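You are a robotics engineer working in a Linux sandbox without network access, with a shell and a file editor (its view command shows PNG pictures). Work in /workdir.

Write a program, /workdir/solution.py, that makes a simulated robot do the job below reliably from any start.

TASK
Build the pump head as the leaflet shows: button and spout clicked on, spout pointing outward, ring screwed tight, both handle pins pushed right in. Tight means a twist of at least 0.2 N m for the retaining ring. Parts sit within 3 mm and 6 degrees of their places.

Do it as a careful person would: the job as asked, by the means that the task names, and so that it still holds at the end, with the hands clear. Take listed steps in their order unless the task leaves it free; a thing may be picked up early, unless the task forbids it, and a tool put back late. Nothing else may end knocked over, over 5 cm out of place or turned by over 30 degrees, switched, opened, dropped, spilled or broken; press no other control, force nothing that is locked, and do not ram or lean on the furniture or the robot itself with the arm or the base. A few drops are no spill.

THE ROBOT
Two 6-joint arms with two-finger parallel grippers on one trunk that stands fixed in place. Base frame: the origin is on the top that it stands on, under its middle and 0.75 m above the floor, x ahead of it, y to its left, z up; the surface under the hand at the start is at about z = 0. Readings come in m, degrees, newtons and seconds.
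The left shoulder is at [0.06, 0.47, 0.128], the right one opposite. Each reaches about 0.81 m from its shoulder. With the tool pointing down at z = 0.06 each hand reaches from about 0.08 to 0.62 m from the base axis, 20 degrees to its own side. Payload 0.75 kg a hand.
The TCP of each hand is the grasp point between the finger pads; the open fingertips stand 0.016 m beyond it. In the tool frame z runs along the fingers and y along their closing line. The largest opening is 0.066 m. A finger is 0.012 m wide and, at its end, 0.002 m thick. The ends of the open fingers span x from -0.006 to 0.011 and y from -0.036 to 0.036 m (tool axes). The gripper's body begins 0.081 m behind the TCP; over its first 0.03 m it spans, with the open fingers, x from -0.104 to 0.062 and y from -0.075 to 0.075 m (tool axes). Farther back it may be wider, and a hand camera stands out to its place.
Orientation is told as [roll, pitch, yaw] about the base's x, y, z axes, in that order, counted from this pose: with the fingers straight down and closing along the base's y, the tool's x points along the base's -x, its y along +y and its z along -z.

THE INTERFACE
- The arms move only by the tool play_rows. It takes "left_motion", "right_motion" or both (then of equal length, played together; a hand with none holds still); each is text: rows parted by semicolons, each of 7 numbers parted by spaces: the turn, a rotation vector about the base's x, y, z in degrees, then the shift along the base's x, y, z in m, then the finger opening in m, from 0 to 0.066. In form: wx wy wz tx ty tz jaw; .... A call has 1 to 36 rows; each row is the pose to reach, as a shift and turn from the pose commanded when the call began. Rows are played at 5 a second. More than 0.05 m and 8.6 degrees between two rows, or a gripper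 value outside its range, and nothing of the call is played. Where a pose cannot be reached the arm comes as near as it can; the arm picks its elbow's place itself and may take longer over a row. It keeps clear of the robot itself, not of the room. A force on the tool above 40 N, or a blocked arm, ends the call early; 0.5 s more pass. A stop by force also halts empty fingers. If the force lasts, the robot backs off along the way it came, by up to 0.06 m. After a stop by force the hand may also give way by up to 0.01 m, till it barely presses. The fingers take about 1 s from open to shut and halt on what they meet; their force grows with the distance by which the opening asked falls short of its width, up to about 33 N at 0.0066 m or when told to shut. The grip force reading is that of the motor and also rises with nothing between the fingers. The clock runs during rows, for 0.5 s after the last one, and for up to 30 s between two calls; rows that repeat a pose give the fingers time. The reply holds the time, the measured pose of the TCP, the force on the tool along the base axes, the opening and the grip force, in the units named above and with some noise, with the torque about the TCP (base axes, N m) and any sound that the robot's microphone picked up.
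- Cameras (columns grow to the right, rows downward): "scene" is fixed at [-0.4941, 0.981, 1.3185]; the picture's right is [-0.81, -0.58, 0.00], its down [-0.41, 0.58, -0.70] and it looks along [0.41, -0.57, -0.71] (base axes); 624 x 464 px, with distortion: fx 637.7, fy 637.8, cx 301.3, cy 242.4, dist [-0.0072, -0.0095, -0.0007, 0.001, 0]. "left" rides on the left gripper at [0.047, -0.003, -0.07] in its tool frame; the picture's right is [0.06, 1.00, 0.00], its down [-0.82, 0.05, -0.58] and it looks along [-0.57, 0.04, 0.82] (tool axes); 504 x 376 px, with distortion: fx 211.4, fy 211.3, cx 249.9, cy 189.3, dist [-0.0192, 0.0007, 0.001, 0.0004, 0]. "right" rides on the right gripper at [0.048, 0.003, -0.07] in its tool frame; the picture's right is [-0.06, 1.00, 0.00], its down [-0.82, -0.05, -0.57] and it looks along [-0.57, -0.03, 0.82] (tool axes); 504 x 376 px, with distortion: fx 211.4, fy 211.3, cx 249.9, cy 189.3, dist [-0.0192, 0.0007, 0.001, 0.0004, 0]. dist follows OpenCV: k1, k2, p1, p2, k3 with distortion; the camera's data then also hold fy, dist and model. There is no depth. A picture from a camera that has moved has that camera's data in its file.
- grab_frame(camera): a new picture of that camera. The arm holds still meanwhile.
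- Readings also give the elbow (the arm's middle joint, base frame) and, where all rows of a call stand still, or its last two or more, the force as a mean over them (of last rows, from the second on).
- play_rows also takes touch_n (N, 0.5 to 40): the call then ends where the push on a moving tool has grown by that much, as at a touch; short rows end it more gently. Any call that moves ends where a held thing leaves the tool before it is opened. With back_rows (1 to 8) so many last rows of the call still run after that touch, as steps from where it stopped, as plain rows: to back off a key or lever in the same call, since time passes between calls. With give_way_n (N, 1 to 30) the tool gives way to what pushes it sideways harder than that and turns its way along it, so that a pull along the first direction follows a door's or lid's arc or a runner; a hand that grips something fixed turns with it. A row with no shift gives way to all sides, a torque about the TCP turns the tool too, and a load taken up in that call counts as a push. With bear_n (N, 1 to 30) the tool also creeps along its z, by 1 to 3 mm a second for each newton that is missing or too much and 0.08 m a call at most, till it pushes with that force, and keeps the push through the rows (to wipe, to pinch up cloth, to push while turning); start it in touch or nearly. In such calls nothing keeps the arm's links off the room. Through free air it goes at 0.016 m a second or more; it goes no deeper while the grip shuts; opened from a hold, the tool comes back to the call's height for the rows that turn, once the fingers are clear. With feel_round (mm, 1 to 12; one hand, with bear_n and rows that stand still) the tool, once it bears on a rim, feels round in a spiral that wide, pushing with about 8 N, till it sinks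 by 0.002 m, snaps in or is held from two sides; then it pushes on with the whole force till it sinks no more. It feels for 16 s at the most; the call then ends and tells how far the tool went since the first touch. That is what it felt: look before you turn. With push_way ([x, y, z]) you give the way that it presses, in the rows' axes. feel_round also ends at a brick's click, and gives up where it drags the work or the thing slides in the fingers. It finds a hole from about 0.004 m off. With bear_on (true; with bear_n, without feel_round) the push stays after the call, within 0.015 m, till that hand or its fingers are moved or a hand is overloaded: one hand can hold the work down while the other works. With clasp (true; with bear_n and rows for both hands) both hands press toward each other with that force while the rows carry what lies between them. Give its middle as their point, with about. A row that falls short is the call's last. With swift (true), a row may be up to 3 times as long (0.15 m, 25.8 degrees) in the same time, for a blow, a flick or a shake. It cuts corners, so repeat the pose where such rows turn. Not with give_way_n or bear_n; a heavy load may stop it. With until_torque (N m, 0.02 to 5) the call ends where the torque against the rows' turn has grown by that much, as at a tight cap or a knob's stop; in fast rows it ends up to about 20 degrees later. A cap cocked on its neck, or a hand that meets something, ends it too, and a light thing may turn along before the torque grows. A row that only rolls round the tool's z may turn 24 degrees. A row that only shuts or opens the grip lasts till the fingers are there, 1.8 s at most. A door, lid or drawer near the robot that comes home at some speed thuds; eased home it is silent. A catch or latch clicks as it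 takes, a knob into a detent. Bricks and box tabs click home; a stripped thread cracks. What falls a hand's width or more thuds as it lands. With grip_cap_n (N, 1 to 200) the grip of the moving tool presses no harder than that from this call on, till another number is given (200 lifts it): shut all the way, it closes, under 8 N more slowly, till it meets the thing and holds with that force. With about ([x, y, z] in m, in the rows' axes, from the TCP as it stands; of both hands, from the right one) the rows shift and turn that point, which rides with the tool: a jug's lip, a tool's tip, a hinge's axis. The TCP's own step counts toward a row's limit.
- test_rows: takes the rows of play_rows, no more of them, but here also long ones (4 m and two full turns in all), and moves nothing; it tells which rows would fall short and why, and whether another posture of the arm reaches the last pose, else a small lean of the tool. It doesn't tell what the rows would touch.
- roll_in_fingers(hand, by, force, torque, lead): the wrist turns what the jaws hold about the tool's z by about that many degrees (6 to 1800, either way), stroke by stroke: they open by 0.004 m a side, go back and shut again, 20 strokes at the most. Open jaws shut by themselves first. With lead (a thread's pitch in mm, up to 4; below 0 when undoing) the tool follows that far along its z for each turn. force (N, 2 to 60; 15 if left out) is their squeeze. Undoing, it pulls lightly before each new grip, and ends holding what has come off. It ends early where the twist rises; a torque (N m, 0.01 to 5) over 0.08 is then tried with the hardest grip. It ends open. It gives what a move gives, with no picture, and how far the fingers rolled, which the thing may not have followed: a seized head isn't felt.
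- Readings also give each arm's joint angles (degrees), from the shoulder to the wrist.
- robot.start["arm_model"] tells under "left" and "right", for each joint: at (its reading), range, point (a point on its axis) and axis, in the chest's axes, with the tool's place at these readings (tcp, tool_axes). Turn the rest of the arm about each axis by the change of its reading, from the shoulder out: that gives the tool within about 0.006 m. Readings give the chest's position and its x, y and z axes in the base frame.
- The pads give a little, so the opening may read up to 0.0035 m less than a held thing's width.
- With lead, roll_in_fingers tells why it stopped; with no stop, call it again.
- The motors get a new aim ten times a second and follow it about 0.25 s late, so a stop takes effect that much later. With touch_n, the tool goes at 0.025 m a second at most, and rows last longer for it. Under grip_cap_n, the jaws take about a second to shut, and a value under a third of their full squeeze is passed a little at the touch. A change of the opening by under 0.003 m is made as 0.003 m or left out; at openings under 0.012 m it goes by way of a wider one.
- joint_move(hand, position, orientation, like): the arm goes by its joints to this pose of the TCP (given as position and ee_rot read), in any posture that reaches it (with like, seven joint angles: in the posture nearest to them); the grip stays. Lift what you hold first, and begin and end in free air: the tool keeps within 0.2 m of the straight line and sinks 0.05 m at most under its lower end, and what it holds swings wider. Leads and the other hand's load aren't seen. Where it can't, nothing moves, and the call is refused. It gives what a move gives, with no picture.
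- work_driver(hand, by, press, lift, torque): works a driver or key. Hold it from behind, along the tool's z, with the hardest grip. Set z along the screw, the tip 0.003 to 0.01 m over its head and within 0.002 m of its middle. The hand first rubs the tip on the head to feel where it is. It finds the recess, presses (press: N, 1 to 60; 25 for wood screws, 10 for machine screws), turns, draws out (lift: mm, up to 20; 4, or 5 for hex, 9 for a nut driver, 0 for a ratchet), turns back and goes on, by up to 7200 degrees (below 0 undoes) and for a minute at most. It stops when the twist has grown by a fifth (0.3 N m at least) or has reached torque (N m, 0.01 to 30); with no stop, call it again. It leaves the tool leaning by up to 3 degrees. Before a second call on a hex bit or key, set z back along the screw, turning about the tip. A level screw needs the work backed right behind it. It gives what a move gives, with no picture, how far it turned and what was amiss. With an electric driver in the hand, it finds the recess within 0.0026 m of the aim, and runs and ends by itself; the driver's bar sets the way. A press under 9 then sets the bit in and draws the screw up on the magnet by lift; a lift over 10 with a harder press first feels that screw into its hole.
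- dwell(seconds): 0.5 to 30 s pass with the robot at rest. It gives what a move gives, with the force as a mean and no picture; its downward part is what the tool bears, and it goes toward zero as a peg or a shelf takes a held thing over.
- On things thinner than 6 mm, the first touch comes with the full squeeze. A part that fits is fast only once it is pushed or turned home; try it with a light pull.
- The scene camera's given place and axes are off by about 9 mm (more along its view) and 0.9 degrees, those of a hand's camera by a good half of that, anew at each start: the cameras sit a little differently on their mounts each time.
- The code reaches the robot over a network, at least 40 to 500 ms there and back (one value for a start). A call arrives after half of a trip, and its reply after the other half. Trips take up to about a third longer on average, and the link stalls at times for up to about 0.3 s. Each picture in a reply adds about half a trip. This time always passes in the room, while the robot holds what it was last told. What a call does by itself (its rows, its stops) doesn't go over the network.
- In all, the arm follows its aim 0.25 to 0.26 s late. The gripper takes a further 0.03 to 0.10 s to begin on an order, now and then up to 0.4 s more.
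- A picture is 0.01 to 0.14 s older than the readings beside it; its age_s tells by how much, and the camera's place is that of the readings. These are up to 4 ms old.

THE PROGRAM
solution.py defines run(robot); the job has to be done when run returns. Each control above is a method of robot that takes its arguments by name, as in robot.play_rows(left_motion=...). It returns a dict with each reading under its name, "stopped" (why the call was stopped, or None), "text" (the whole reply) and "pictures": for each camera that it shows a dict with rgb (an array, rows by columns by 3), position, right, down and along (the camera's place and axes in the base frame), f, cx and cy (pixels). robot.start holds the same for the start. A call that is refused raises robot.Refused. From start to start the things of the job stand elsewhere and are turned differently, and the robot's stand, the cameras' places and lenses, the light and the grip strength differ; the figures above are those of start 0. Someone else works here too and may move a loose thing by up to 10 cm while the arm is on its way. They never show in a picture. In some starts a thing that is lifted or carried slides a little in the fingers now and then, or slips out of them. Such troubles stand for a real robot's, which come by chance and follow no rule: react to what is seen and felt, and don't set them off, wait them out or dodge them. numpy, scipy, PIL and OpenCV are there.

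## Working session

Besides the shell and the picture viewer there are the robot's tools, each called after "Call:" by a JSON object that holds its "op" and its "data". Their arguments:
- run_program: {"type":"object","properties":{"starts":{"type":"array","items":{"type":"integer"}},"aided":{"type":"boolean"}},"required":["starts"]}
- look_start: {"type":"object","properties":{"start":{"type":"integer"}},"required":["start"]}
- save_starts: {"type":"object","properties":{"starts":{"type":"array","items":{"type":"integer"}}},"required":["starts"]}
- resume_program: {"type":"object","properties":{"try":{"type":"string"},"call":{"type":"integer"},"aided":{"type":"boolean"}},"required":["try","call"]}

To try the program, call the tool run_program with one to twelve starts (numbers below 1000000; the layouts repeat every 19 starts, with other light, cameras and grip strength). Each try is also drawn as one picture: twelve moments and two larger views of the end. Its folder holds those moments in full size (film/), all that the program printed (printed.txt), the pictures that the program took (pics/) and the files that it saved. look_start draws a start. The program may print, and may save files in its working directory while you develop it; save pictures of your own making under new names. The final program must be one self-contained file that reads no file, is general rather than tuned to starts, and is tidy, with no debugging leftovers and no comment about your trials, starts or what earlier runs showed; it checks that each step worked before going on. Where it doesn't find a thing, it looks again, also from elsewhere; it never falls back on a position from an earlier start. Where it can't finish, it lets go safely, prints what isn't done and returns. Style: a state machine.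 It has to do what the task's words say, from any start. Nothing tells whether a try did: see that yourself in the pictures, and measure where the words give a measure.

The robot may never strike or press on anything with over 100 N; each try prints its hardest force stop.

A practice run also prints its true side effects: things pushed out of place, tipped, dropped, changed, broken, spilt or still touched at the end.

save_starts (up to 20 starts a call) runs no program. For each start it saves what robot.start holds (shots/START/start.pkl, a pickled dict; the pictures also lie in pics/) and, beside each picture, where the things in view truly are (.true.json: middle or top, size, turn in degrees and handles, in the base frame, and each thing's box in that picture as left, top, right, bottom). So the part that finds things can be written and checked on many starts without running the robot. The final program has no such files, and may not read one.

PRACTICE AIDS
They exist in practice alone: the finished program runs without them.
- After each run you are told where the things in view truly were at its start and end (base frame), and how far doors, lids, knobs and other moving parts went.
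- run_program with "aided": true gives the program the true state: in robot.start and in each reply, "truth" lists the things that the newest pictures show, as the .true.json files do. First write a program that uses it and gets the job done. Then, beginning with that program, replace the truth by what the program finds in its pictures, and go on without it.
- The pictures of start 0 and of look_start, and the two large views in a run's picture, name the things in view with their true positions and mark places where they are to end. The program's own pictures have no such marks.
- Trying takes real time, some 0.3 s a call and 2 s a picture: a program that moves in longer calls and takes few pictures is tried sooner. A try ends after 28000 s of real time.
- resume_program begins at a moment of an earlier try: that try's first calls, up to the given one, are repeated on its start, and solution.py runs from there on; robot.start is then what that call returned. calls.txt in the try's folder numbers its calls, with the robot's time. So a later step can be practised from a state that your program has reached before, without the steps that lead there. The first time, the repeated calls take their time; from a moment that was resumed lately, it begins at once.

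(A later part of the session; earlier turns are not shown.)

```bash
cd /workdir; cat src/90_job.py; cat dev/ps3.py
```

```text
# -------------------------------------------------------------------------------------- the state machine

STEPS = ['valve', 'spring', 'bellows', 'button', 'ring', 'screw', 'spout', 'handle', 'pin', 'pin', 'pinch']
WORDS = {'screw': 'the ring is not tight', 'pinch': 'the pins are not pushed right in'}
LEAD, SCREWED = 3.7, 46.5                                    # the ring's travel in a turn, and its height when tight
JAMMED = 9.5                                                 # mm; a pin so far out has not entered its lug
MOST_TROUBLES = 12                                           # for one step


class Job(Fitter):
    """Each state does one thing, checks it and returns the next state. Any trouble leads to the state recover."""

    def __init__(self, robot):
        super().__init__(robot)
        self.steps = list(STEPS)                             # those that are left
        self.troubles, self.tries = collections.Counter(), collections.Counter()      # by the number of steps left
        self.option = self.lookout = None

    def advance(self, state):
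        try:
            return state()
        except Exception as trouble:                         # also a refused call or a reckoning that fails
            print(f'{state.__name__}: {trouble}')
            return self.recover if self.count(self.troubles) < MOST_TROUBLES else self.finish

    def count(self, counter):
        """Counts one more event for the present step; returns how many there were before."""
        counter[len(self.steps)] += 1
        return counter[len(self.steps)] - 1

    def teams(self):
        """The work for which the pump has to stand well now; with a loose ring on it, it cannot be moved."""
        if not self.part:
            return self.pinch_teams()
        return [[self.fittings(self.part)] + [self.screwings()[::9]] * ('screw' in self.steps)]

    def confirm(self, part, views):
        """Ends a part's step if the views show it in a seat."""
        self.measure(part, views)
        seat = self.seat_of(part)
        if seat is None:
            raise Trouble(f'the {part.kind} is not in its seat')
        self.join(part, seat @ shift(z=max(self.off(part, seat)[2], 0) * (part.kind == 'pin')))
        self.steps.pop(0)

    def survey(self):
        self.take_stock()
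        return self.choose

    def choose(self):
        """Decides from the facts what comes next."""
        if not self.steps:
            return self.finish
        self.part = self.thing(self.steps[0])
        if self.pump.lost or self.part and self.part.lost:
            return self.search
        if self.part and not self.holder(self.part):
            slack = 3 if self.part.kind in CLICKING else 1   # what has clicked home must not be pulled at
            if self.seat_of(self.part, slack) is not None:
                return self.check
        return self.screw if self.steps[0] == 'screw' else self.arrange

    def search(self):
        """Looks for a thing that is not where it was: first near there, then all over the bench."""
        thing, hints = self.pump if self.pump.lost else self.part, []
        if thing is self.part:
            hints = [(0.05, self.pump.value @ seat @ shift(z=out))
                     for seat in self.free_seats(thing.kind) for out in (0, *FITS[thing.kind].stages)]
        thing.searches += 1
        if thing.searches % 3:
            views = self.overlook(thing.last_seen, 3)
            if thing is self.part:
                self.fit(self.pump, views)
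                hints += [(-0.05, M) for M in perches(thing, views, self.standing())]
            self.locate(thing, views, 0.18, hints)
        if thing.lost:
            for arm in self.arms:
                self.park(arm)
            views = [view for arm in self.free_arms() for view in self.sweep(arm)]
            self.locate(thing, views, 0.4 if thing.handled else np.inf, hints)
        if thing.lost:
            raise Trouble(f'the {thing.kind} is nowhere to be seen')
        self.refit_tray(thing, views)
        seated = thing is self.part and thing.searches < 3 and self.seat_of(thing, 3) is not None
        return self.check if seated else self.choose

    def arrange(self):
        """Moves or turns the pump if the next step is hard to do where it stands, or if it bars the way to the part."""
        loose = self.part and not self.holder(self.part)
        if loose and distance(self.part.value, self.pump.value) < 130 and not self.holds(self.part):
            self.part.lost = self.count(self.troubles) < MOST_TROUBLES and self.shift_pump([[]], np.inf)
            if self.part.lost:
                return self.choose
        elif not (loose and self.on_pump(self.part)):
            self.shift_pump(self.teams())
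        return self.fetch if self.part else self.pinch

    def fetch(self):
        """Gets the next part into a hand that can fit it."""
        _, self.option = self.easiest(self.fittings(self.part))
        if not self.option:
            return self.relay
        route = self.option.route
        if not self.holder(self.part):
            self.take(route.arm.other if route.first else route.arm, self.part, route.first or route.grip)
            return self.fetch
        if route.first:
            self.hand_over(self.part, route)
            return self.fetch
        return self.insert

    def relay(self):
        """Lays a part that cannot be fitted from where it is in an easier place."""
        holds = self.holds(self.part)
        if not holds or self.count(self.troubles) >= MOST_TROUBLES:
            self.part.lost = not self.holder(self.part)
            raise Trouble(f'no grip brings the {self.part.kind} to its place')
        arm = holds[0].arm
        if not arm.load:
            self.take(arm, self.part, holds[0].grip)
        self.set_down(arm, self.free_spot(arm))
        self.fit(self.part, [arm.look()])
        return self.choose

    def insert(self):
        """Brings the part over the pump, aims it under the other hand's eye and feeds it to its seat."""
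        arm, seat, kind = self.option.arm, self.option.seat, self.part.kind
        fit, feed = FITS[kind], {'handle': self.hook, 'pin': self.thread}.get(kind, self.feed)
        self.park(arm.other)
        self.travel(arm, self.pump.value @ self.option.above)
        self.post(self.option)
        arm.line(self.tool_at(arm, seat, fit.entry + 8), speed=8)
        arm.way_out, clicks = arm.pose(), arm.clicks
        self.watch(arm, drift=1.5)
        for _ in range(5):
            aimed = seat @ spiral(self.count(self.tries))
            arm.line(self.tool_at(arm, aimed, fit.entry + 3), speed=4)
            self.offer(arm, aimed @ shift(z=fit.entry + 2.5), fit.tolerance)
            if feed(arm, aimed, fit.stages) or arm.clicks > clicks:
                break
        else:
            raise Trouble(f'the {kind} does not go in')
        self.part.unfit = kind in CLICKING and not self.press_home(arm, aimed, clicks)
        if self.part.unfit:
            raise Trouble(f'the {kind} does not click')
        if kind == 'handle':
            arm.line(self.tool_at(arm, shift(HANDLE_GAP + 2.5) @ seat, 0.3), speed=3)
        self.let_go(arm)
        return self.check

    def check(self):
        """Looks whether the released part sits in its seat."""
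        arm = self.lookout and self.option.arm
        views = [arm.look(), arm.other.look(self.lookout)] if arm else self.inspect(self.part)
        self.confirm(self.part, views)
        self.lookout = None
        return self.choose

    def screw(self):
        """Turns the ring by one stroke. It is tight once it resists from the start of a stroke."""
        ring, turned = next(t for t in self.fitted if t.kind == 'ring'), self.screw_stroke()
        height = self.fitted[ring][2, 3] / MM - turned * LEAD / 360 if turned > 30 else SCREWED
        self.fitted[ring] = shift(z=max(height, SCREWED))
        self.reshape()
        if turned > 30:
            if self.count(self.tries) >= 5:
                raise Trouble('the ring does not get tight')
            return self.screw
        self.fit(self.pump, self.overlook(self.pump.centre(), 2), 10, None)
        self.steps.pop(0)
        return self.choose

    def pinch(self):
        """Pushes the pins home and looks how deep each of them is."""
        self.pinch_pins(PINCHES if self.count(self.tries) else PINCHES[:-1])
        for pin in [t for t in self.fitted if t.kind == 'pin']:
            self.single_out(pin)
            self.steps.insert(0, 'pin')
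            self.confirm(pin, self.inspect(pin))
        pin, out = max(self.pins_out().items(), key=lambda item: item[1])
        if out > JAMMED and self.tries[len(self.steps)] > 1:
            self.single_out(pin)
            self.steps.insert(0, 'pin')
            pin.unfit = True
        if out > 1.5:
            raise Trouble(f'a pin still stands out by {out:.0f} mm')
        self.steps.pop(0)
        return self.choose

    def recover(self):
        """Takes the hands out of tight places. When troubles pile up, it also finds anew how the pump stands."""
        self.lookout = None
        for arm in self.arms:
            if arm.way_out is not None:
                arm.play(arm.easing())
                if not arm.load:
                    arm.fingers(max(arm.asked, arm.opening + 8))
                arm.leave()
            arm.home(arm.q)
        for arm in self.arms:
            if arm.load and (arm.load is not self.part or arm.load.lost):
                self.unload(arm)
        if self.troubles[len(self.steps)] % 3 == 0 and not self.pump.lost:
            self.fit(self.pump, self.overlook(self.pump.centre(), 2), 10, None)
        return self.choose

    def finish(self):
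        """Sets down what is held, takes the hands clear and tells what is not done."""
        for arm in self.arms:
            try:
                if arm.way_out is not None and not arm.load:
                    self.let_go(arm)
                if arm.load:
                    self.unload(arm)
                self.park(arm)
            except Exception as trouble:
                print(f'finish: {trouble}')
        undone = [WORDS.get(step, f'the {step} is not fitted') for step in self.steps]
        print('Not done: ' + '; '.join(undone) if undone else 'The pump head is built.')


def spiral(tries):
    """How far aside a part is aimed: not at all at first, then at places farther and farther round its seat."""
    pitch = (0.7, 1, 1.3)[tries // 10 % 3]
    return shift(*pitch * np.sqrt(max(tries % 10 - 1, 0)) * turn(EZ, 137.5 * tries)[:2, 0])


def run(robot):
    job = Job(robot)
    state = job.survey
    while state:
        state = job.advance(state)
"replays given searches, listing the fitted candidates: ps3.py RUN TAG..."
from rp import *
import core
run=sys.argv[1]
for tag in sys.argv[2:]:
    job,it=state(run,tag); t=job.part; views=[]
    for n,a in it:
        views.append(a.look())
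        if len(views)==3: break
    job.refit(job.pump,views); known=job.standing()
    hints=[(0.05,job.pump.value@seat@shift(z=out)) for seat in job.free_seats(t.kind) for out in (0,*FITS[t.kind].stages)]
    hints+=[(-0.05,M) for M in perches(t,views,known)]
    ms=core.mean_score
    def spy(s):
        r=ms(s); th=s[0].node
        if os.environ.get('V'): print('   cand',(th.centre()/MM).round(),'tilt %d low %.1f sc %.2f'%(angle(th.value[:3,2],EZ),th.lowest()/MM,r))
        return r
    core.mean_score=spy; job.locate(t,views,0.18,hints); core.mean_score=ms
    print(tag,t.kind,'lost' if t.lost else 'ok',(t.centre()/MM).round(),'tilt %d yaw %d'%(angle(t.value[:3,2],EZ),heading(t.value[:3,0])),[((np.array(c)/MM).round(),y,ti) for c,y,ti,_ in true(job.robot,NAME[t.kind])])
```

```bash
cd /workdir; cat src/82_plans.py; cat src/75_grips.py
```

```text
# ------------------------------------------------------------------------------------------- planning

# A part's seats in the housing; how far out along its axis it enters and is fed to; how well it is aimed;
# the cost of a view that is good enough for that; and how far from its seat it may end up.
Fit = collections.namedtuple('Fit', 'seats entry stages tolerance view leeway')
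FITS = {
    'valve': Fit([shift(z=14)], 12, [4], [0.6, 0.6, 1, 1.5, 1.5, 30], 1.5, [3, 3, 3]),
    'spring': Fit([shift(z=20)], 9, [3], [0.8, 0.8, 1, 1.5, 1.5, 30], 1.5, [3, 3, 3]),
    'bellows': Fit([shift(z=20)], 34, [28, 15, 1.5], [0.5, 0.5, 1, 0.7, 0.7, 30], 1.5, [3, 3, 3]),
    'button': Fit([shift(z=58)], 8, [2], [0.5, 0.5, 1, 1, 1, 30], 1.5, [4, 4, 4]),
    'ring': Fit([shift(z=52)], 10, [0.5], [0.5, 0.5, 1, 0.6, 0.6, 30], 1.5, [3, 3, 3]),
    'spout': Fit([shift(64.2, 0, 18.9)], 11, [6], [0.4, 0.4, 1, 1, 1, 1], 1, [4, 4, 4]),
    'handle': Fit([shift(z=27.7)], 16.5, [5, 0.5], [1, 0.8, 1, 0.6, 0.6, 0.6], 1, [1.8, 3, 3]),
    'pin': Fit([shift(0, side * 30, 35.7) @ turn(EX, -side * 90) for side in (1, -1)],
               24, [20, 13, 5], [0.4, 0.4, 1, 1, 1, 30], 0.75, [3, 3, 18]),
}
HANDLE_GAP = 4                                               # the handle comes down this far short of its stops
APPROACH = shift(-18, 0, -50)                                # from a grip to the pose at which its thing is looked at
STANCES = np.array([pose(p=MIDDLE + spot) @ turn(EZ, yaw)
                    for spot in grid((0.17, 0.02), (0.21, 0.02), (0, 1)) for yaw in range(0, 360, 30)])
MEETINGS = np.array([pose(p=MIDDLE + spot + EZ * z) @ turn(EZ, yaw) @ turn(EX, roll) @ turn(EY, pitch)
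                     for spot in grid((0.1, 0.1), (0.1, 0.1), (0, 1)) for z in (0.09, 0.14, 0.2, 0.3)
                     for yaw, roll, pitch in grid((40, 20), (15, 15), (20, 20))])
LOOKOUTS = lookouts((30, 42, 54, 66), (140, 165, 200, 245, 300))
PIN_HEAD = shift(z=35)

# A way for a part into a hand; if the other hand passes it on, that hand's grip and the pose at which they meet.
Route = collections.namedtuple('Route', 'cost arm grip tool first meeting')
# A way to work on the pump, with poses in the housing's frame.
Option = collections.namedtuple('Option', 'cost arm grip tool above seat route')


def effort(arm, M):
    """The cost of one or many tool poses: the arm's strain and the tool's lean."""
    lean = np.arccos(np.clip(-M[..., 2, 2], -1, 1)) / DEG
    return arm.strain(M) + np.where(lean < 56, (lean / 25) ** 2, np.inf)


def price(option, stances):
    """The cost of an option with the pump at one or many poses."""
    return option.cost + effort(option.arm, stances @ option.tool) + 0.3 * option.arm.strain(stances @ option.above)


class Planner(Bench):
    """Chooses hands, grips and places."""

    def takings(self, thing, families):
        """For each free arm and each family of grips, the easiest way to take a thing where it lies."""
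        dots, mat = self.obstacles(thing.centre(), thing), thing.lowest() / MM * (thing.lowest() < 5 * MM)
        for arm, family in itertools.product(self.free_arms(), families):
            tools = thing.value @ np.array([grip.tool for grip in family])
            cost, k = cheapest(effort(arm, tools) + 0.3 * arm.strain(tools @ APPROACH),
                               lambda k: cramped(tools[k], dots, family[k], family[k].wide, mat))
            if k is not None:
                yield Route(cost, arm, family[k], family[k].tool, None, None)

    def room(self, thing, grip):
        """How many mm a hand with some grip on a thing keeps from the other things."""
        M = thing.value @ grip.tool
        return clearance(M, self.obstacles(M[:3, 3], thing), grip.width, grip.wide, mat=-5)

    def holds(self, thing, families=()):
        """The ways to have a part in a hand with a grip of some families, or with any; the easiest first."""
        arm, families = self.holder(thing), families or SHIFTING[thing.kind] + FITTING[thing.kind]
        if arm:
            return [Route(0, arm, arm.grip, inverse(arm.point()), None, None) for f in families if arm.grip in f]
        return sorted(self.takings(thing, families), key=first)

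    def passing(self, giving, grips):
        """The easiest way for the other hand to take a part over with one of some grips, or None."""
        giver, taker, dots = giving.arm, giving.arm.other, self.obstacles()
        fingers, best = apply(giving.tool, hand_dots(round(giving.grip.width + 6))), None
        for grip in grips:
            a, b = giving.tool[:3, 2], grip.tool[:3, 2]
            room = min(clearance(grip.tool @ back, fingers, grip.width, grip.wide, mat=-1000)
                       for back in (np.eye(4), APPROACH)) if angle(a, b) > 70 else 0
            least = 4 + giving.cost + 3 * ramp(room, 8, 2) + (angle(b, -EZ) / 25) ** 2
            if room > 2 and (best is None or least < best.cost - 1):
                across = unit(b - a) * giver.side
                up = unit(np.cross(across, np.cross(0.01 * giving.tool[:3, 0] - a - b, across)))
                X = MEETINGS @ inverse(pose(np.c_[np.cross(across, up), across, up], grip.site[:3, 3]))
                hands = (giver, X @ giving.tool), (taker, X @ grip.tool), (taker, X @ grip.tool @ APPROACH)
                over_pump = ramp(np.linalg.norm(X[:, :2, 3] - self.pump.value[:2, 3], axis=1), 0.13, 0.06)
                cost, k = cheapest(sum(arm.strain(M) for arm, M in hands) + 6 * X[:, 2, 3] + over_pump, lambda k: max(
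                    0 if clearance(M[k], dots, 0, OPEN) > 25 else np.inf for _, M in hands))
                if k is not None and (best is None or least + cost < best.cost):
                    best = Route(least + cost, taker, grip, grip.tool, giving.grip, X[k])
        return best

    def free_seats(self, kind):
        return [seat for seat in FITS[kind].seats
                if all(t.kind != kind or distance(M, seat) > 30 for t, M in self.fitted.items())]

    def seat_of(self, part, slack=1):
        """The free seat in which a part sits, by what was last seen and heard of it; else None."""
        for seat in [] if part.unfit else self.free_seats(part.kind):
            M = inverse(self.pump.value @ seat) @ part.value
            turned = angle(M[:3, 2], EZ) if part.kind in ROUND else np.linalg.norm(log_turn(M[:3, :3])) / DEG
            if max(*abs(M[:3, 3]) / MM / FITS[part.kind].leeway, turned / (10 if part.kind == 'pin' else 6)) < slack:
                return seat

    def on_pump(self, part):
        under = relief([self.pump])[cells(part.dots())]
        return np.any((under > 0) & (part.dots()[:, 2] > 18 * MM))

    def fittings(self, thing):
        """The options for bringing a part to a free seat: at once, or else by way of the other hand."""
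        options = self.seatings(thing, self.holds(thing, FITTING[thing.kind]))
        if all(option.cost + (angle(option.tool[:3, 2], -EZ) / 25) ** 2 > 3 for option in options):
            givings = [way for way in self.holds(thing) if self.holder(thing) or self.room(thing, way.grip) > 2]
            for family in FITTING[thing.kind]:
                routes = filter(None, (self.passing(giving, family) for giving in givings))
                options += self.seatings(thing, sorted(itertools.islice(routes, 4), key=first)[:2])
        return options

    def seatings(self, thing, routes):
        fit, options, spins = FITS[thing.kind], [], SPINS if thing.kind in ROUND else [0]
        for route, seat, spin in itertools.product(routes, self.free_seats(thing.kind), spins):
            seat = shift(-HANDLE_GAP * (thing.kind == 'handle')) @ seat @ turn(EZ, spin)
            tool, outside = seat @ shift(z=fit.stages[-1]) @ route.tool, seat @ shift(z=fit.entry + 9)
            if tool[2, 2] < -0.55:
                cost = route.cost / 2 + cramped(tool, self.pump.shape.dots, route.grip, route.grip.width + 4)
                above = shift(z=SAFE_HEIGHT + 6 - outside[2, 3] / MM) @ outside @ route.tool
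                options.append(Option(cost, route.arm, route.grip, tool, above, seat, route))
        return [option for option in options if option.cost < np.inf]

    def pokings(self, arm, seat):
        """The options for pushing on the head of a pin with an edge of the shut fingers."""
        head, options = seat @ PIN_HEAD, []
        for swing, lean, (spin, x) in itertools.product(range(-30, 31, 15), (30, 40, 50), ((0, 7.9), (180, -1.9))):
            edge, slant = shift(x, 0, TIP_Z), turn(EZ, heading(head[:3, 2]) + swing) @ turn(EY, lean) @ turn(EZ, spin)
            tool = pose(p=head[:3, 3] - MM * EZ) @ slant @ DOWN @ inverse(edge)
            above = pose(p=0.03 * head[:3, 2] + 0.05 * EZ) @ tool
            options.append(Option((swing / 30) ** 2 + (50 - lean) / 30, arm, Grip(edge, 0, 0), tool, above, seat, None))
        return options

    def screwings(self):
        """The options for taking the ring from straight above."""
        grips = [Grip(shift(z=62), 59.8, 5, spin, pad=0) for spin in range(0, 360, 5)]
        return [Option(0, arm, grip, grip.tool, grip.tool @ shift(z=-35), None, None)
                for arm in self.arms for grip in grips]

    def easiest(self, options):
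        """The cost of the best of some options with the pump where it stands, and that option."""
        def hindrance(k):
            option = options[k]
            M = self.pump.value @ option.tool
            tight = 0.5 * cramped(M, self.obstacles(M[:3, 3], self.pump), option.grip, option.grip.width + 4)
            if not option.route or tight == np.inf:
                return tight
            return tight + 2 * max(0, self.lookout_for(option)[0] - FITS[self.part.kind].view)

        cost, k = cheapest(np.array([price(option, self.pump.value) for option in options]), hindrance)
        return cost, None if k is None else options[k]

    def crowding(self, stances):
        """The cost of places for the pump that are out of the way or near other things."""
        dots, spots = self.obstacles(but=self.pump), stances[:, :2, 3]
        room = 118 if any(t.kind == 'ring' for t in self.fitted) else 90
        gaps = [cKDTree(dots[dots[:, 2] > low * MM, :2]).query(spots)[0] / MM - radius
                for low, radius in ((0, 60), (8.5, 80), (24, room), (120, 135))]
        return np.sum(((spots - MIDDLE[:2]) / 0.13) ** 2, 1) + 2 * ramp(np.min(gaps, 0), 12, -25), np.min(gaps[:2], 0)

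    def trouble_at(self, stance, teams):
        """The cost of a step with the pump at some pose, with all that would hinder the hands and their sight."""
        now, self.pump.value = self.pump.value, stance
        cost = min(sum(self.easiest(role)[0] for role in team) for team in teams)
        self.pump.value = now
        return cost

    def pump_move(self, teams, urge):
        """A better place for the pump, if moving it is worth while: arm, grip and goal; else None.

        Each team lists roles that have to be filled at once, and each role lists its options."""
        stances = np.vstack([[self.pump.value], STANCES])
        costs, gaps = self.crowding(stances)
        staying = urge + costs[0] + 2 * self.trouble_at(self.pump.value, teams)
        stances, costs = STANCES[gaps[1:] > 5], costs[1:][gaps[1:] > 5]
        least = np.min([sum(functools.reduce(np.minimum, (price(o, stances) for o in role), np.inf + costs)
                            for role in team) for team in teams], 0)
        families = FITTING['pump' if any(t.kind == 'ring' for t in self.fitted) else 'housing']
        routes = list(self.takings(self.pump, singly(families)))
        if not routes:
            return None
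        carrying = 0.25 * np.array([route.cost + effort(route.arm, stances @ route.tool) for route in routes])
        costs += carrying.min(0) + 2 * np.linalg.norm(stances[:, :3, 3] - self.pump.value[:3, 3], axis=1)
        rough, best = costs + 2 * least, (staying - 2.5, None)
        for _ in range(16):
            k = rough.argmin()
            if rough[k] < best[0]:
                route, total = routes[carrying[:, k].argmin()], costs[k] + 2 * self.trouble_at(stances[k], teams)
                best = min(best, (total, (route.arm, route.grip, stances[k])), key=first)
                rough[np.linalg.norm((stances - stances[k])[:, :2] * [1, 1, 1, 8], axis=(1, 2)) < 0.6] = np.inf
        return best[1]

    def lookout_for(self, option):
        """The cost of the pose from which the other hand best sees a part about to enter its seat, and that pose."""
        part, watcher, around = self.part.shape, option.arm.other, self.pump.dots()
        goal = self.pump.value @ option.seat @ shift(z=FITS[self.part.kind].entry + 2.5)
        M, target = goal @ option.route.tool, apply(goal, part.centre * [0, 0, 0.5])
        around = around[np.linalg.norm(around - target, axis=1) < 0.02 + part.radius]
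        marks = np.vstack([apply(goal, part.dots[part.few]), around[np.linspace(0, len(around) - 1, 140).astype(int)]])
        covers = np.vstack([hand(round(option.grip.width)).triangles(M), part.triangles(goal),
                            self.pump.shape.triangles(self.pump.value)])
        worker = [apply(N, hand_dots(OPEN)) for N in (M, self.pump.value @ option.tool, self.pump.value @ option.above)]
        dots = np.vstack([self.obstacles(target), *worker])
        poses = pose(p=target) @ LOOKOUTS
        cameras = (poses @ watcher.mount.value)[:, :3, 3]

        def unseen(k):
            if clearance(poses[k], dots, OPEN, OPEN) < 12:
                return np.inf
            x, y, z = apply(inverse(poses[k] @ watcher.mount.value), marks).T
            blocks = np.vstack([covers, hand(OPEN).triangles(poses[k])]) - cameras[k]
            seen = (abs(x) < 1.1 * z) & (abs(y) < 0.8 * z) & ~hidden(marks - cameras[k], blocks)
            return -0.7 * np.log(np.clip(seen.reshape(2, -1).mean(1) / 0.35, 0.01, 1)).sum()

        blur = np.linalg.norm(cameras - target, axis=1) / (0.4 + abs(unit(cameras - target) @ M[:3, 1]))
        cost, k = cheapest(0.3 * watcher.strain(poses) + np.log(blur / 0.1), unseen)
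        return cost, None if k is None else poses[k]

    def free_spot(self, arm):
        """A pose in which to lay the load on the bare mat, with the hand upright, where it is easy to take again."""
        def awkward(M):
            tool = M @ inverse(arm.point())
            return angle(tool[:3, 2], -EZ) + 3 * distance(tool, over_mat(tool, arm.grip.wide))

        shape, dots, spins = arm.load.shape, self.obstacles(), SPINS if arm.load.kind in ROUND else [0]
        M = min((laid(shape, rest @ turn(EZ, spin)) for rest in RESTS[arm.load.kind] for spin in spins), key=awkward)
        steps = np.repeat(grid((0.18, 0.02), (0.3, 0.02), (0, 1)), 12, 0)
        goals = np.array([pose(p=MIDDLE + 0.15 * arm.side * EY + step) @ turn(EZ, 30 * k) @ M
                          for k, step in enumerate(steps)])
        tools = goals @ inverse(arm.point())
        outlines = goals[:, :2, :3] @ shape.dots[shape.few[::2]].T + goals[:, :2, 3:]
        free = cKDTree(dots[:, :2]).query(outlines.transpose(0, 2, 1), distance_upper_bound=0.06)[0].min(1)
        costs = np.sum((steps / 0.12) ** 2, 1) + np.where(free > 0.012, 10 * ramp(free, 0.06, 0.012), np.inf)
        _, k = cheapest(costs + arm.strain(tools), lambda k: cramped(tools[k], dots, arm.grip, OPEN, -100))
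        if k is None:
            raise Trouble(f'there is no free spot for the {arm.load.kind}')
        return goals[k]
# ---------------------------------------------------------------------------------------------- grips

PAD_X, TIP_Z = 2.5, 16                                       # the middle and the end of the pads in the tool's frame
SPINS = np.arange(0, 360, 15)


class Grip:
    """A way to take a part: the pads close on a site whose z is a cylinder's axis, and reach past it by a depth."""

    def __init__(self, site, width, depth, spin=0, pitch=0, pad=PAD_X):
        self.site, self.width = site @ turn(EZ, spin), width
        self.held = shift(pad, 0, TIP_Z - depth) @ inverse(turn(EY, pitch) @ DOWN)       # the site in the tool's frame
        self.tool = self.site @ inverse(self.held)                                       # the tool in the part's frame
        self.wide = np.clip(width + 9, 13.5, OPEN)


def grips(site, width, depth, pitches=(0, 10, 20), spins=SPINS):
    """Families of grips, pitched either way; those of one family differ only by a turn about the site's axis."""
    pitches = sorted({sign * pitch for pitch in pitches for sign in (1, -1)} - {-180})
    return [[Grip(site, width, depth, spin, pitch) for spin in spins] for pitch in pitches]


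def singly(families):
    return [[grip] for family in families for grip in family]


def flanks(site, width, depth, spin=90, pitches=(90,)):
    """Grips from the flat sides of the spout."""
    return singly(grips(site, width, depth, pitches, [side + a for side in (spin, spin + 180) for a in (0, -12, 12)]))


FITTING = {                                                  # grips with which a part can go to its place
    'housing': grips(shift(z=50), 53.6, 3.5) + grips(shift(z=51.5), 53.6, 2.5, (30, 40)),
    'pump': grips(shift(z=60), 59.8, 6, (0, 10, 20, 30, 40)),
    'valve': grips(shift(z=29), 9.8, 4, (0, 10, 20, 30)),
    'spring': grips(shift(z=29), 23, 4, (0, 10, 20, 30)),
    'bellows': grips(shift(z=42.5), 11, 3.3),
    'button': grips(shift(z=11), 40, 5),
    'ring': grips(shift(z=11), 59.8, 6),
    'spout': singly(grips(shift(z=27), 16.8, 5, spins=(0, 180))),
    'handle': singly(grips(shift(-69.9, 0, 8), 12.6, 4.5, spins=(90, 270))),
    'pin': grips(shift(z=30.5), 12.6, 4, (60, 70, 80))[3:],
}
SHIFTING = {                                                 # grips with which it can be laid elsewhere or passed on
    'valve': grips(shift(z=5), 5.2, 2.3, (65, 90, 115, 180)) + grips(shift(z=26), 9.8, 3, (45, 75, 105)),
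    'spring': grips(shift(z=7), 23, 4, (65, 90, 115)) + grips(shift(z=27), 23, 4, (45,)),
    'bellows': grips(shift(z=14), 47.8, 5, (65, 90, 115, 160, 180)) + grips(shift(z=28), 47.8, 4, (0, 30, 40, 48, 54)),
    'button': grips(shift(z=1), 46.5, 5, (135, 155, 180)) + grips(shift(z=11), 40, 4, (30, 40, 50)),
    'ring': grips(shift(z=8), 59.8, 4, (135, 155, 180)) + grips(shift(z=11), 59.8, 4, (30, 40, 50)),
    'spout': sum((flanks(shift(x, 0, 26.8) @ ON_SIDE, 8.6, 4) for x in (19, 26, 31)), [])
             + flanks(shift(45, 0, 15) @ turn(EY, -19), 8.6, 4) + flanks(shift(z=5), 9.4, 4)
             + flanks(shift(z=17.5) @ ON_SIDE, 35, 4) + singly(grips(shift(z=4), 9.4, 4, (135, 160, 180), (0, 180))),
    'handle': singly(grips(shift(-69.9, 0, 8), 12.6, 4, (35, 50), (90, 270)))
              + singly(sum((grips(shift(-30, y, 8), 12.6, 4, (0, 20, 40), (0, 180)) for y in (47.7, -47.7)), [])),
    'pin': grips(shift(z=30.5), 12.6, 4, (0, 45, 90, 105, 120)) + grips(shift(z=7), 4.4, 2, (65, 90, 115, 180))
           + grips(shift(z=31.5), 12.6, 3, (90,), SPINS + 7.5),
}


def box_corners(box):
    return np.array(list(itertools.product(*box.T)))


def clearance(M, dots, shut, opened, load=None, mat=0):
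    """How many mm the hand at pose M, its fingers between two openings, keeps from the mat and from some dots."""
    boxes = [*HAND_BOXES] + ([] if load is None else [load])
    tips = box_corners(np.array([(-2, -opened / 2 - 2, TIP_Z), (8, opened / 2 + 2, TIP_Z)]))
    least = apply(M, np.vstack([tips, *map(box_corners, boxes)]) * MM)[:, 2].min() / MM - mat
    points = M[:3, :3].T @ (dots - M[:3, 3]).T / MM
    x, y, back = points[0], abs(points[1]), TIP_Z - points[2]
    fingers = np.max([-back, back - 97, 0.94 * (-2 - 0.36 * back - x), x - 8 - 0.2 * back,
                      0.92 * (y - opened / 2 - 2 - 0.43 * back), shut / 2 + 0.1 * back - y], 0)
    gaps = [np.maximum(low[:, None] - points, points - high[:, None]).max(0) for low, high in boxes]
    return np.min([fingers, *gaps], initial=least)


def over_mat(M, opening):
    """A tool pose, lifted if need be till the hand clears the mat."""
    return shift(z=max(0, -clearance(M, np.zeros((0, 3)), opening, opening))) @ M


def cramped(M, dots, grip, opened, mat=0):
    """The cost of the lack of room for a grip; endless if the hand would run into something."""
    room = clearance(M, dots, grip.width, opened, mat=mat)
    return 2 * ramp(room, 7, 0) ** 2 + 3 * ramp(room, 0.5, -1) if room > -1 else np.inf
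```

```bash
cd /workdir; cat src/85_hands.py src/88_fitting.py; cat src/30_models.py
```

```text
# ------------------------------------------------------------------------------- taking and setting down

class Hands(Planner):
    """Takes, passes and sets down things."""

    def take(self, arm, thing, grip):
        """Looks at a thing from close by and closes the fingers on it, on the bench or in the other hand."""
        giver, views = self.holder(thing), []
        if not giver:
            self.park(arm.other)
        for back, reach in ((APPROACH, 25), (shift(z=-22), 4)):
            M = thing.value @ grip.tool @ back
            arm.line(M) if views else self.travel(arm, M, grip.wide)
            views.append(arm.look())
            self.fit_offer(giver, views) if giver else self.fit(thing, views, reach)
            if thing.kind in ROUND:                          # no picture tells how it is turned about its axis
                thing.value = thing.value @ turn(EZ, gap(inverse(thing.value) @ M, grip.tool)[5] / DEG)
        M = thing.value @ grip.tool
        if not giver:
            self.refit_tray(thing, views)
        if self.room(thing, grip) < -2:
            raise Trouble(f'there is no room for this grip on the {thing.kind}')
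        arm.way_out, thing.handled = M @ shift(z=-35), True
        arm.settle(M @ shift(z=-14), [1.2, 1, 3, 2, 2, 3], tries=3)
        M = M @ shift(z=min(1.5 * thing.misses, 3))
        arm.line(M, speed=5)
        arm.settle(M, [1, 1, 0.8, 2, 2, 3], tries=4)
        self.grasp(arm, thing, grip)
        miss = gap(inverse(arm.pose()) @ thing.value @ grip.site, grip.held)
        arm.load, arm.grip, arm.way_out, thing.misses = thing, grip, None, 0
        thing.mirages.clear()
        arm.taken = arm.held = nudge(grip.held, miss * [1, 0, 1, 0, 1, 0])
        if giver:
            self.let_go(giver, 6)
        else:
            if thing.kind == 'pin' and self.on_pump(thing):  # its tip may be in a hole
                arm.line(pose(p=22 * MM * thing.value[:3, 2]) @ arm.pose(), speed=3)
            arm.line(shift(z=9 if thing is self.pump else 22) @ arm.pose(), speed=6)
        self.fit_load(arm, arm.look())

    def grasp(self, arm, thing, grip):
        """Shuts the fingers and checks that they meet the thing's width."""
        arm.fingers(0)
        if abs(arm.opening + 1.3 - grip.width) > 3:
            thing.misses += 1
            if thing.misses % 2 == 0:
                thing.mirages.append(thing.centre())
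                thing.lost = True
            raise Trouble(f'the fingers closed to {arm.opening:.1f} mm on the {thing.kind}')

    def let_go(self, arm, wider=8):
        """Opens the fingers and draws them back."""
        if arm.load:
            arm.drop()
        arm.way_out = arm.pose() @ shift(z=-30)
        arm.fingers(arm.opening + 1.5 + wider)
        arm.leave()

    def set_down(self, arm, goal):
        """Stands the load on the mat."""
        self.park(arm.other)
        M = shift(z=9) @ over_mat(goal @ inverse(arm.point()), arm.grip.wide)
        self.travel(arm, M, floor=0 if arm.load is self.pump else 40)
        self.fit_load(arm, arm.look())
        arm.line(over_mat(shift(z=-1.5) @ goal @ inverse(arm.point()), arm.grip.wide), speed=4)
        self.let_go(arm)

    def unload(self, arm):
        """Frees a hand: its load goes to a free spot, or else onto what is right below it."""
        try:
            self.set_down(arm, self.free_spot(arm))
        except Trouble:
            if not arm.load:
                raise
            dots = arm.dots()
            room = np.min(dots[:, 2] - relief(self.standing())[cells(dots)]) / MM
            arm.line(shift(z=min(3 - room, 0)) @ arm.pose(), speed=6)
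            self.let_go(arm)

    def shift_pump(self, teams, urge=0):
        """Stands the pump in a better place if that is worth while; returns whether it did."""
        move = self.pump_move(teams, urge)
        if move:
            arm, grip, goal = move
            self.take(arm, self.pump, grip)
            self.set_down(arm, goal)
            self.fit(self.pump, [arm.look()])
        return move is not None

    def hand_over(self, thing, route):
        """Passes a part to the other hand, which takes it with another grip."""
        giver = route.arm.other
        self.park(route.arm)
        self.travel(giver, route.meeting @ inverse(giver.point()))
        self.fit_load(giver, giver.look())
        self.take(route.arm, thing, route.grip)
# ------------------------------------------------------------------------------------- fitting the parts

PUSHES = 10, 16, 22                                          # N, tried in turn on a part that clicks
PINCHES = 8, 14, 20                                          # N; the last only if the others were not enough
HOOKING = (2.2, 23, -6), (2.2, 15.6, -6), (-1.5, 15.6, -6), (-3, 12.5, -2), (-4, 11, 0)      # aside, out and roll
LAG = 2.4                                                    # mm; a load that lags more than this has met something
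CREEP = [0.2, 0.2, 0.2, 0.05, 0.05, 0.05]                    # how far a resting camera may stray from its readings
TIGHT = 0.25                                                 # N m as read, with the wrist's own friction


class Fitter(Hands):
    """While one hand fits a part, the other looks on from the side."""

    def tool_at(self, arm, seat, out=0):
        """The tool's pose when the load is some millimetres out of a seat."""
        return self.pump.value @ seat @ shift(z=out) @ inverse(arm.point())

    def off(self, thing, seat):
        """How far a thing is from a seat, in mm and degrees along the seat's axes."""
        return gap(inverse(self.pump.value @ seat) @ thing.value, np.eye(4)) / UNITS

    def post(self, option):
        """Posts the other hand to watch the load go to its seat; on its way it checks the pump's place."""
        arm, watcher = option.arm, option.arm.other
        for height in (SAFE_HEIGHT, 0):
            _, M = self.lookout_for(option)
            if M is None:
                raise Trouble(f'the {watcher.name} hand finds no place to look on')
            q = watcher.raised(M, height)
            self.travel(watcher, M if q is None else watcher.tool(q), OPEN)
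            self.fit(self.pump, [watcher.look()], 25, turns=range(-6, 7, 2))
        self.lookout = None
        self.watch(arm, drift=6)

    def watch(self, arm, drift=0.5, free=True):
        """Finds the load and the pump in the pictures of both hands at once, as the working arm's joints have them.

        The arm's reckoning may have drifted by some millimetres since the last time. Only a load that is free
        of the pump is seen well enough to tell whether it has slipped."""
        own, far = arm.look(), arm.other.look(self.lookout)
        pump, reckoned, load = self.pump, own.camera.value, LoadFit(arm, own, [own, far])
        mouth = apply(self.option.seat, FITS[self.part.kind].entry * MM * EZ)

        def nearness(points, contour):
            return 1 + 5 * ramp(np.linalg.norm(points - mouth, axis=1) / MM, 25, 8)

        arm.other.cover(far)
        fixture = [Sight(view, pump.shape, pump, choose=nearness, most=2 * MOST) for view in (far, own)]
        fingers = arm.hand_sights(far, own.camera)
        sights = fixture + load.sights + fingers
        if self.lookout:
            ties = [tie(pump, pump.value, [3, 3, 0.1, 0.05, 0.05, 2]), tie(far.camera, far.camera.value, CREEP)]
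        else:
            ties = [pump.resting(), tie(far.camera, far.camera.value, [1, 1, 3, 0.7, 0.7, 0.7])]
            slide(load.sights + fixture + fingers, [load.site.value], grid(*[(9, 1.5)] * 3) * MM, [own.camera], 2)
        ties.append(tie(own.camera, own.camera.value, np.repeat([drift, 0.1 + drift / 10], 3)))
        adjust(sights, ties + [load.tie(SNUG)])
        improve(sights, ties + [load.tie(SNUG)], lambda: slide(
            sights, [pump.spun(a) for a in range(-6, 7, 2)], grid((8, 1), (8, 1), (0, 1)) * MM), 0.03, fixture)
        slipped = free and improve(sights, ties + [load.tie(SLIPPED)], lambda: load.search(sights), 0.03, load.sights)
        if mean_score(fixture) < 0.22:
            raise Lost(pump)
        load.take_over(slipped)
        for node in (pump, far.camera, own.camera):
            node.value = reckoned @ inverse(own.camera.value) @ node.value
        self.lookout = Node(far.camera.value @ inverse(arm.other.camera(far.q)))
        return own, far

    def offer(self, arm, seat, tolerance):
        """Holds the load at a pose in the housing's frame, till the pictures agree."""
        for _ in range(4):
            arm.settle(self.pump.value @ seat, tolerance, arm.point())
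            self.watch(arm)
            if (abs(self.off(arm.load, seat)) < 1.3 * np.array(tolerance)).all():
                return

    def feed(self, arm, seat, stages, lag=LAG):
        """Feeds the load toward its seat, stage by stage; returns whether it followed to the last."""
        for out in stages:
            arm.line(self.tool_at(arm, seat, out), speed=2.5)
            self.watch(arm, free=False)
            if self.off(arm.load, seat)[2] > out + lag:
                return False
        return True

    def hook(self, arm, seat, stages):
        """Feeds the handle, which fits closely round two lugs.

        One end goes down beside its lug and draws it along, which brings the other lug clear of the other end."""
        for aside, out, roll in HOOKING:
            arm.line(self.tool_at(arm, seat @ shift(0, aside, out) @ turn(EX, roll)), speed=2.5)
        self.watch(arm, free=False)
        return self.off(arm.load, seat)[2] < out + LAG and self.feed(arm, seat, stages)

    def thread(self, arm, seat, stages):
        """Feeds a pin into the handle. If it then misses the hole in the lug, it draws the handle toward its stop."""
        if not self.feed(arm, seat, stages[:-1]):
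            return False
        for drawn in (0, 2, 4):
            if drawn:
                self.feed(arm, shift(drawn) @ seat, stages[-2:-1])
            if self.feed(arm, seat, stages[-1:], 4):
                break
        return True

    def press_home(self, arm, seat, clicks):
        """Pushes the load harder and harder till it clicks; returns whether it did."""
        arm.line(self.tool_at(arm, seat), speed=2)
        for force in PUSHES:
            if arm.clicks == clicks:
                arm.play(arm.pushing(-force * EZ, arm.point()))
        arm.play(arm.easing())
        return arm.clicks > clicks

    def measure(self, part, views):
        """Finds a released part in or over the nearest free seat; raises Lost if it is not there."""
        self.fit(self.pump, views, *((5, [0]) if self.lookout else (15, (0, -3, 3))))
        goal = min(self.pump.value @ self.free_seats(part.kind), key=lambda M: distance(M, part.value))
        sights, half = sights_of(part, views, [self.pump]), min(FITS[part.kind].entry, 24) / 2
        if sights:
            poses = [goal @ turn(EZ, a) for a in ([0] if part.kind in ROUND else range(-6, 7, 2))]
            slide(sights, poses, (grid((1, 1), (1, 1), (half + 1, 1)) + (half - 1) * EZ) * MM @ goal[:3, :3].T)
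            adjust(sights, [tie(part, part.value, [1.5, 1.5, 1.5, 3, 3, 3])])
        if not shown(part, sights):
            raise Lost(part)

    def screw_stroke(self):
        """Takes the ring from above and turns it till it resists or the wrist ends; returns how far it turned freely.

        Pressing down keeps the housing from turning on the mat before the ring is tight."""
        def cost(option):
            arm, M = option.arm, self.pump.value @ option.tool
            return arm.strain(M) + np.nan_to_num(abs(arm.side * arm.readings(M)[0][5] / DEG - 160)) / 5

        _, arm, grip, *_ = min(self.screwings(), key=cost)
        self.park(arm.other)
        M = self.pump.value @ grip.tool
        self.travel(arm, M @ shift(z=-35), OPEN)
        self.fit(self.pump, [arm.look()], 20, None)
        M = pose(M[:3, :3], apply(self.pump.value, grip.tool[:3, 3]))
        arm.way_out = M @ shift(z=-30)
        arm.line(M @ shift(z=-16))
        arm.settle(M @ shift(z=-14), [1, 1, 3, 1, 1, 10], tries=3)
        arm.line(M, speed=5)
        arm.settle(M, [0.6, 0.6, 1, 0.5, 0.5, 10])
        self.grasp(arm, self.pump, grip)
        arm.play(arm.pushing(-min(0.8 * arm.squeeze, 24) * EZ, np.eye(4)))
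        twists = []
        while arm.side * arm.aim[5] > -135 * DEG and sum(twist > TIGHT for twist in twists[-2:]) < 2:
            arm.play([arm.aim - np.r_[np.zeros(5), arm.side * a * DEG] for a in (6, 12, 18, 24, 30, 30)])
            twists.append(arm.torque[2])
        arm.play(arm.easing())
        self.let_go(arm)
        return 30 * sum(twist <= TIGHT for twist in twists)

    def pinch_teams(self):
        seats = FITS['pin'].seats
        return [[self.pokings(arm, seat) for arm, seat in zip(self.arms, order)] for order in (seats, seats[::-1])]

    def pins_out(self, seats=FITS['pin'].seats):
        """How far each fitted pin stands out of the nearest of some seats."""
        return {pin: min(distance(M, seat) for seat in seats) for pin, M in self.fitted.items() if pin.kind == 'pin'}

    def pinch_pins(self, forces):
        """Pushes both pins in at once with the fingertips of both hands, so that each hand backs the other."""
        pokes = min(([self.easiest(role) for role in team] for team in self.pinch_teams()),
                    key=lambda team: sum(map(first, team)))
        if any(poke is None for _, poke in pokes):
            raise Trouble('the pins cannot be reached from both sides')
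        (left, right), pokes = self.arms, [poke for _, poke in pokes]

        def tool(poke, before, home=False):
            """The tool's pose some millimetres before a pin's head, where that is now or where it belongs."""
            out = 0 if home else min(self.pins_out([poke.seat]).values())
            return self.pump.value @ pose(p=poke.seat[:3, 2] * (out + before) * MM) @ poke.tool

        self.park(right)
        for arm, poke in zip(self.arms, pokes):
            M = pose(tool(poke, 0)[:3, :3], self.pump.centre()) @ shift(z=-120)
            self.travel(arm, arm.tool(arm.raised(M, 0)), OPEN)
            self.fit(self.pump, [arm.look()], 20 if arm is left else 10, (0, -3, 3))
            self.travel(arm, tool(poke, 20) @ shift(z=-15), 0, floor=0)
            arm.way_out = arm.pose()
            arm.line(tool(poke, 7))
            arm.settle(tool(poke, 3), [1, 1, 1, 3, 3, 3])
        for home, poke in itertools.product((False, True), pokes):
            poke.arm.line(tool(poke, -1, home), speed=2)
        for force in forces:
            aims = [poke.arm.pushing(-force * (self.pump.value @ poke.seat)[:3, 2], poke.grip.site) for poke in pokes]
            left.play(aims[0], others=aims[1])
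        left.play(left.easing(), others=right.easing())
        for arm in self.arms:
            arm.leave()
# --------------------------------------------------------------------------------------------- models

PAINTS = ['black', 'gloss', 'slate', 'grey', 'white', 'steel', 'red', 'orange', 'yellow', 'green']


def finger(side):
    """A finger in the tool's frame when the grip is shut."""
    loops = []
    for z, bulge in ((-80, 0), (-60, 5), (-53, 7), (-47, 6), (-41, 3.2), (-37, 0), (16, 0)):
        d = 16 - z
        far, near, outer = -1.9 - 0.36 * min(d, 72), 7.9 + 0.2 * min(d, 72) + bulge, 2 + 0.43 * min(d, 60)
        loop = np.array([(far, 0.1 * d, z), (near, 0.12 * d, z), (near, outer, z), (far, outer, z)])
        loops.append((loop * [1, side, 1])[::side])
    return Shape(black=[skin(loops)])


FINGERS = {side: finger(side) for side in (1, -1)}
HAND_BOXES = np.array([[(28, -26, -101), (78, 26, -58)], [(-104, -75, -200), (62, 75, -81)]])   # camera, body
HAND_BODY = Shape(black=[box(*ends.T.ravel()) for ends in HAND_BOXES])


@functools.lru_cache(8)
def hand(opening):
    return HAND_BODY.joined([(shape, shift(y=side * opening / 2)) for side, shape in FINGERS.items()])


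@functools.lru_cache(8)
def hand_dots(opening):
    dots = hand(opening).dots
    return np.vstack([dots[::12], dots[dots[:, 2] > -0.03]])


def housing():
    body = lathe([(56, 0), (56, 25.2), (53.9, 27.3), (40.1, 27.3), (40.1, 43.8), (38.3, 45.6), (26.7, 45.6), (26.7, 54),
                  (24.7, 54), (24.7, 14), (8.5, 14), (8.5, 25.8), (4.2, 25.8), (4.2, 14)], 40)
    socket = lathe([(11.7, 16), (11.7, 30), (5, 30), (5, 18)], 20, (64.2, 0, 0))
    pieces = [body, socket, box(50, 74.8, -11, 11, 10.6, 16.8), box(-74.4, -50, -15.2, 15.2, 9, 25.9)]
    for s in (1, -1):
        pieces += [box(-9.1, 9.1, 38.5 * s, 41 * s, 25, 44), box(10.3, 14.7, 42 * s, 51.5 * s, 25, 35.4)]
    return Shape(gloss=pieces)


def handle():
    path = np.vstack([(9.7, 47.7), arc((-45.6, 23.4), 24.3, 90, 180, 7),
                      arc((-45.6, -23.4), 24.3, 180, 270, 7), (9.7, -47.7)])
    section = np.array([(-6.3, 0), (6.3, 0), (6.3, 14.4), (-6.3, 14.4)])
    holes = [lathe([(2.6, 41.35), (2.6, 54.05)], 12, (0, 0, 7.8), turn(EX, 90 * s)) for s in (1, -1)]
    return Shape(slate=[sweep(np.c_[path, np.zeros(len(path))], section, EZ)] + holes)


def spout():
    path = np.vstack([(0, 26.8), arc((32.5, 15), 11.8, 90, 19, 6), (46.9, 9.4)])
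    hub = lathe([(4.7, 0), (4.7, 11.2), (8.4, 11.2), (8.4, 31.5), (7.3, 34), (4.9, 35)], 16)
    return Shape(black=[hub], steel=[sweep(np.insert(path, 1, 0, 1), circle(4.3, 12), EY)])


def tray():
    posts = [lathe([(7, 7), (7, 21.2), (3, 21.2), (3, 9)], 16, (-35.1, -75.1, 0)),
             lathe([(8.8, 7), (8.8, 17)], 16, (-35.1, -10, 0)),
             lathe([(11, 7), (11, 21.5), (5.1, 21.5), (5.1, 9)], 20, (-12, 65, 0)), box(-42, -31.7, 59, 71, 7, 29.7)]
    posts += [box(36 + 2.5 * s, 36 + 7.5 * s, y - 2, y + 2, 7, 18) for y in (-66, -51, 9, 24) for s in (1, -1)]
    return Shape(grey=[box(-70, 70, -110, 110, 0, 8)], white=posts)


SHAPES = {
    'housing': housing(), 'handle': handle(), 'spout': spout(), 'tray': tray(),
    'valve': Shape(orange=[lathe([(2.6, 0), (2.6, 13), (8.2, 13), (8.2, 14.6), (4.9, 14.6), (4.9, 34)], 16)]),
    'spring': Shape(steel=[hoop([(11.5, 0), (11.5, 34), (10.1, 34), (10.1, 0)], 20)]),
    'bellows': Shape(white=[lathe([(23.9, 0), (23.9, 37.7), (5.5, 37.7), (5.5, 46)], 32)]),
    'button': Shape(red=[lathe([(23.9, 0), (23.9, 1.5), (20.9, 1.5), (19.6, 18)], 32)]),
    'ring': Shape(grey=[hoop([(29.9, 0), (29.8, 19), (21, 19), (21, 17.4), (28, 17.4), (28, 0)])]),
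    'pin': Shape(steel=[lathe([(1.3, 0), (2.3, 1.5), (2.3, 25)], 12)],
                 yellow=[lathe([(6.2, 24.2), (6.2, 34.4), (3.5, 34.7)], 16)]),
}
```

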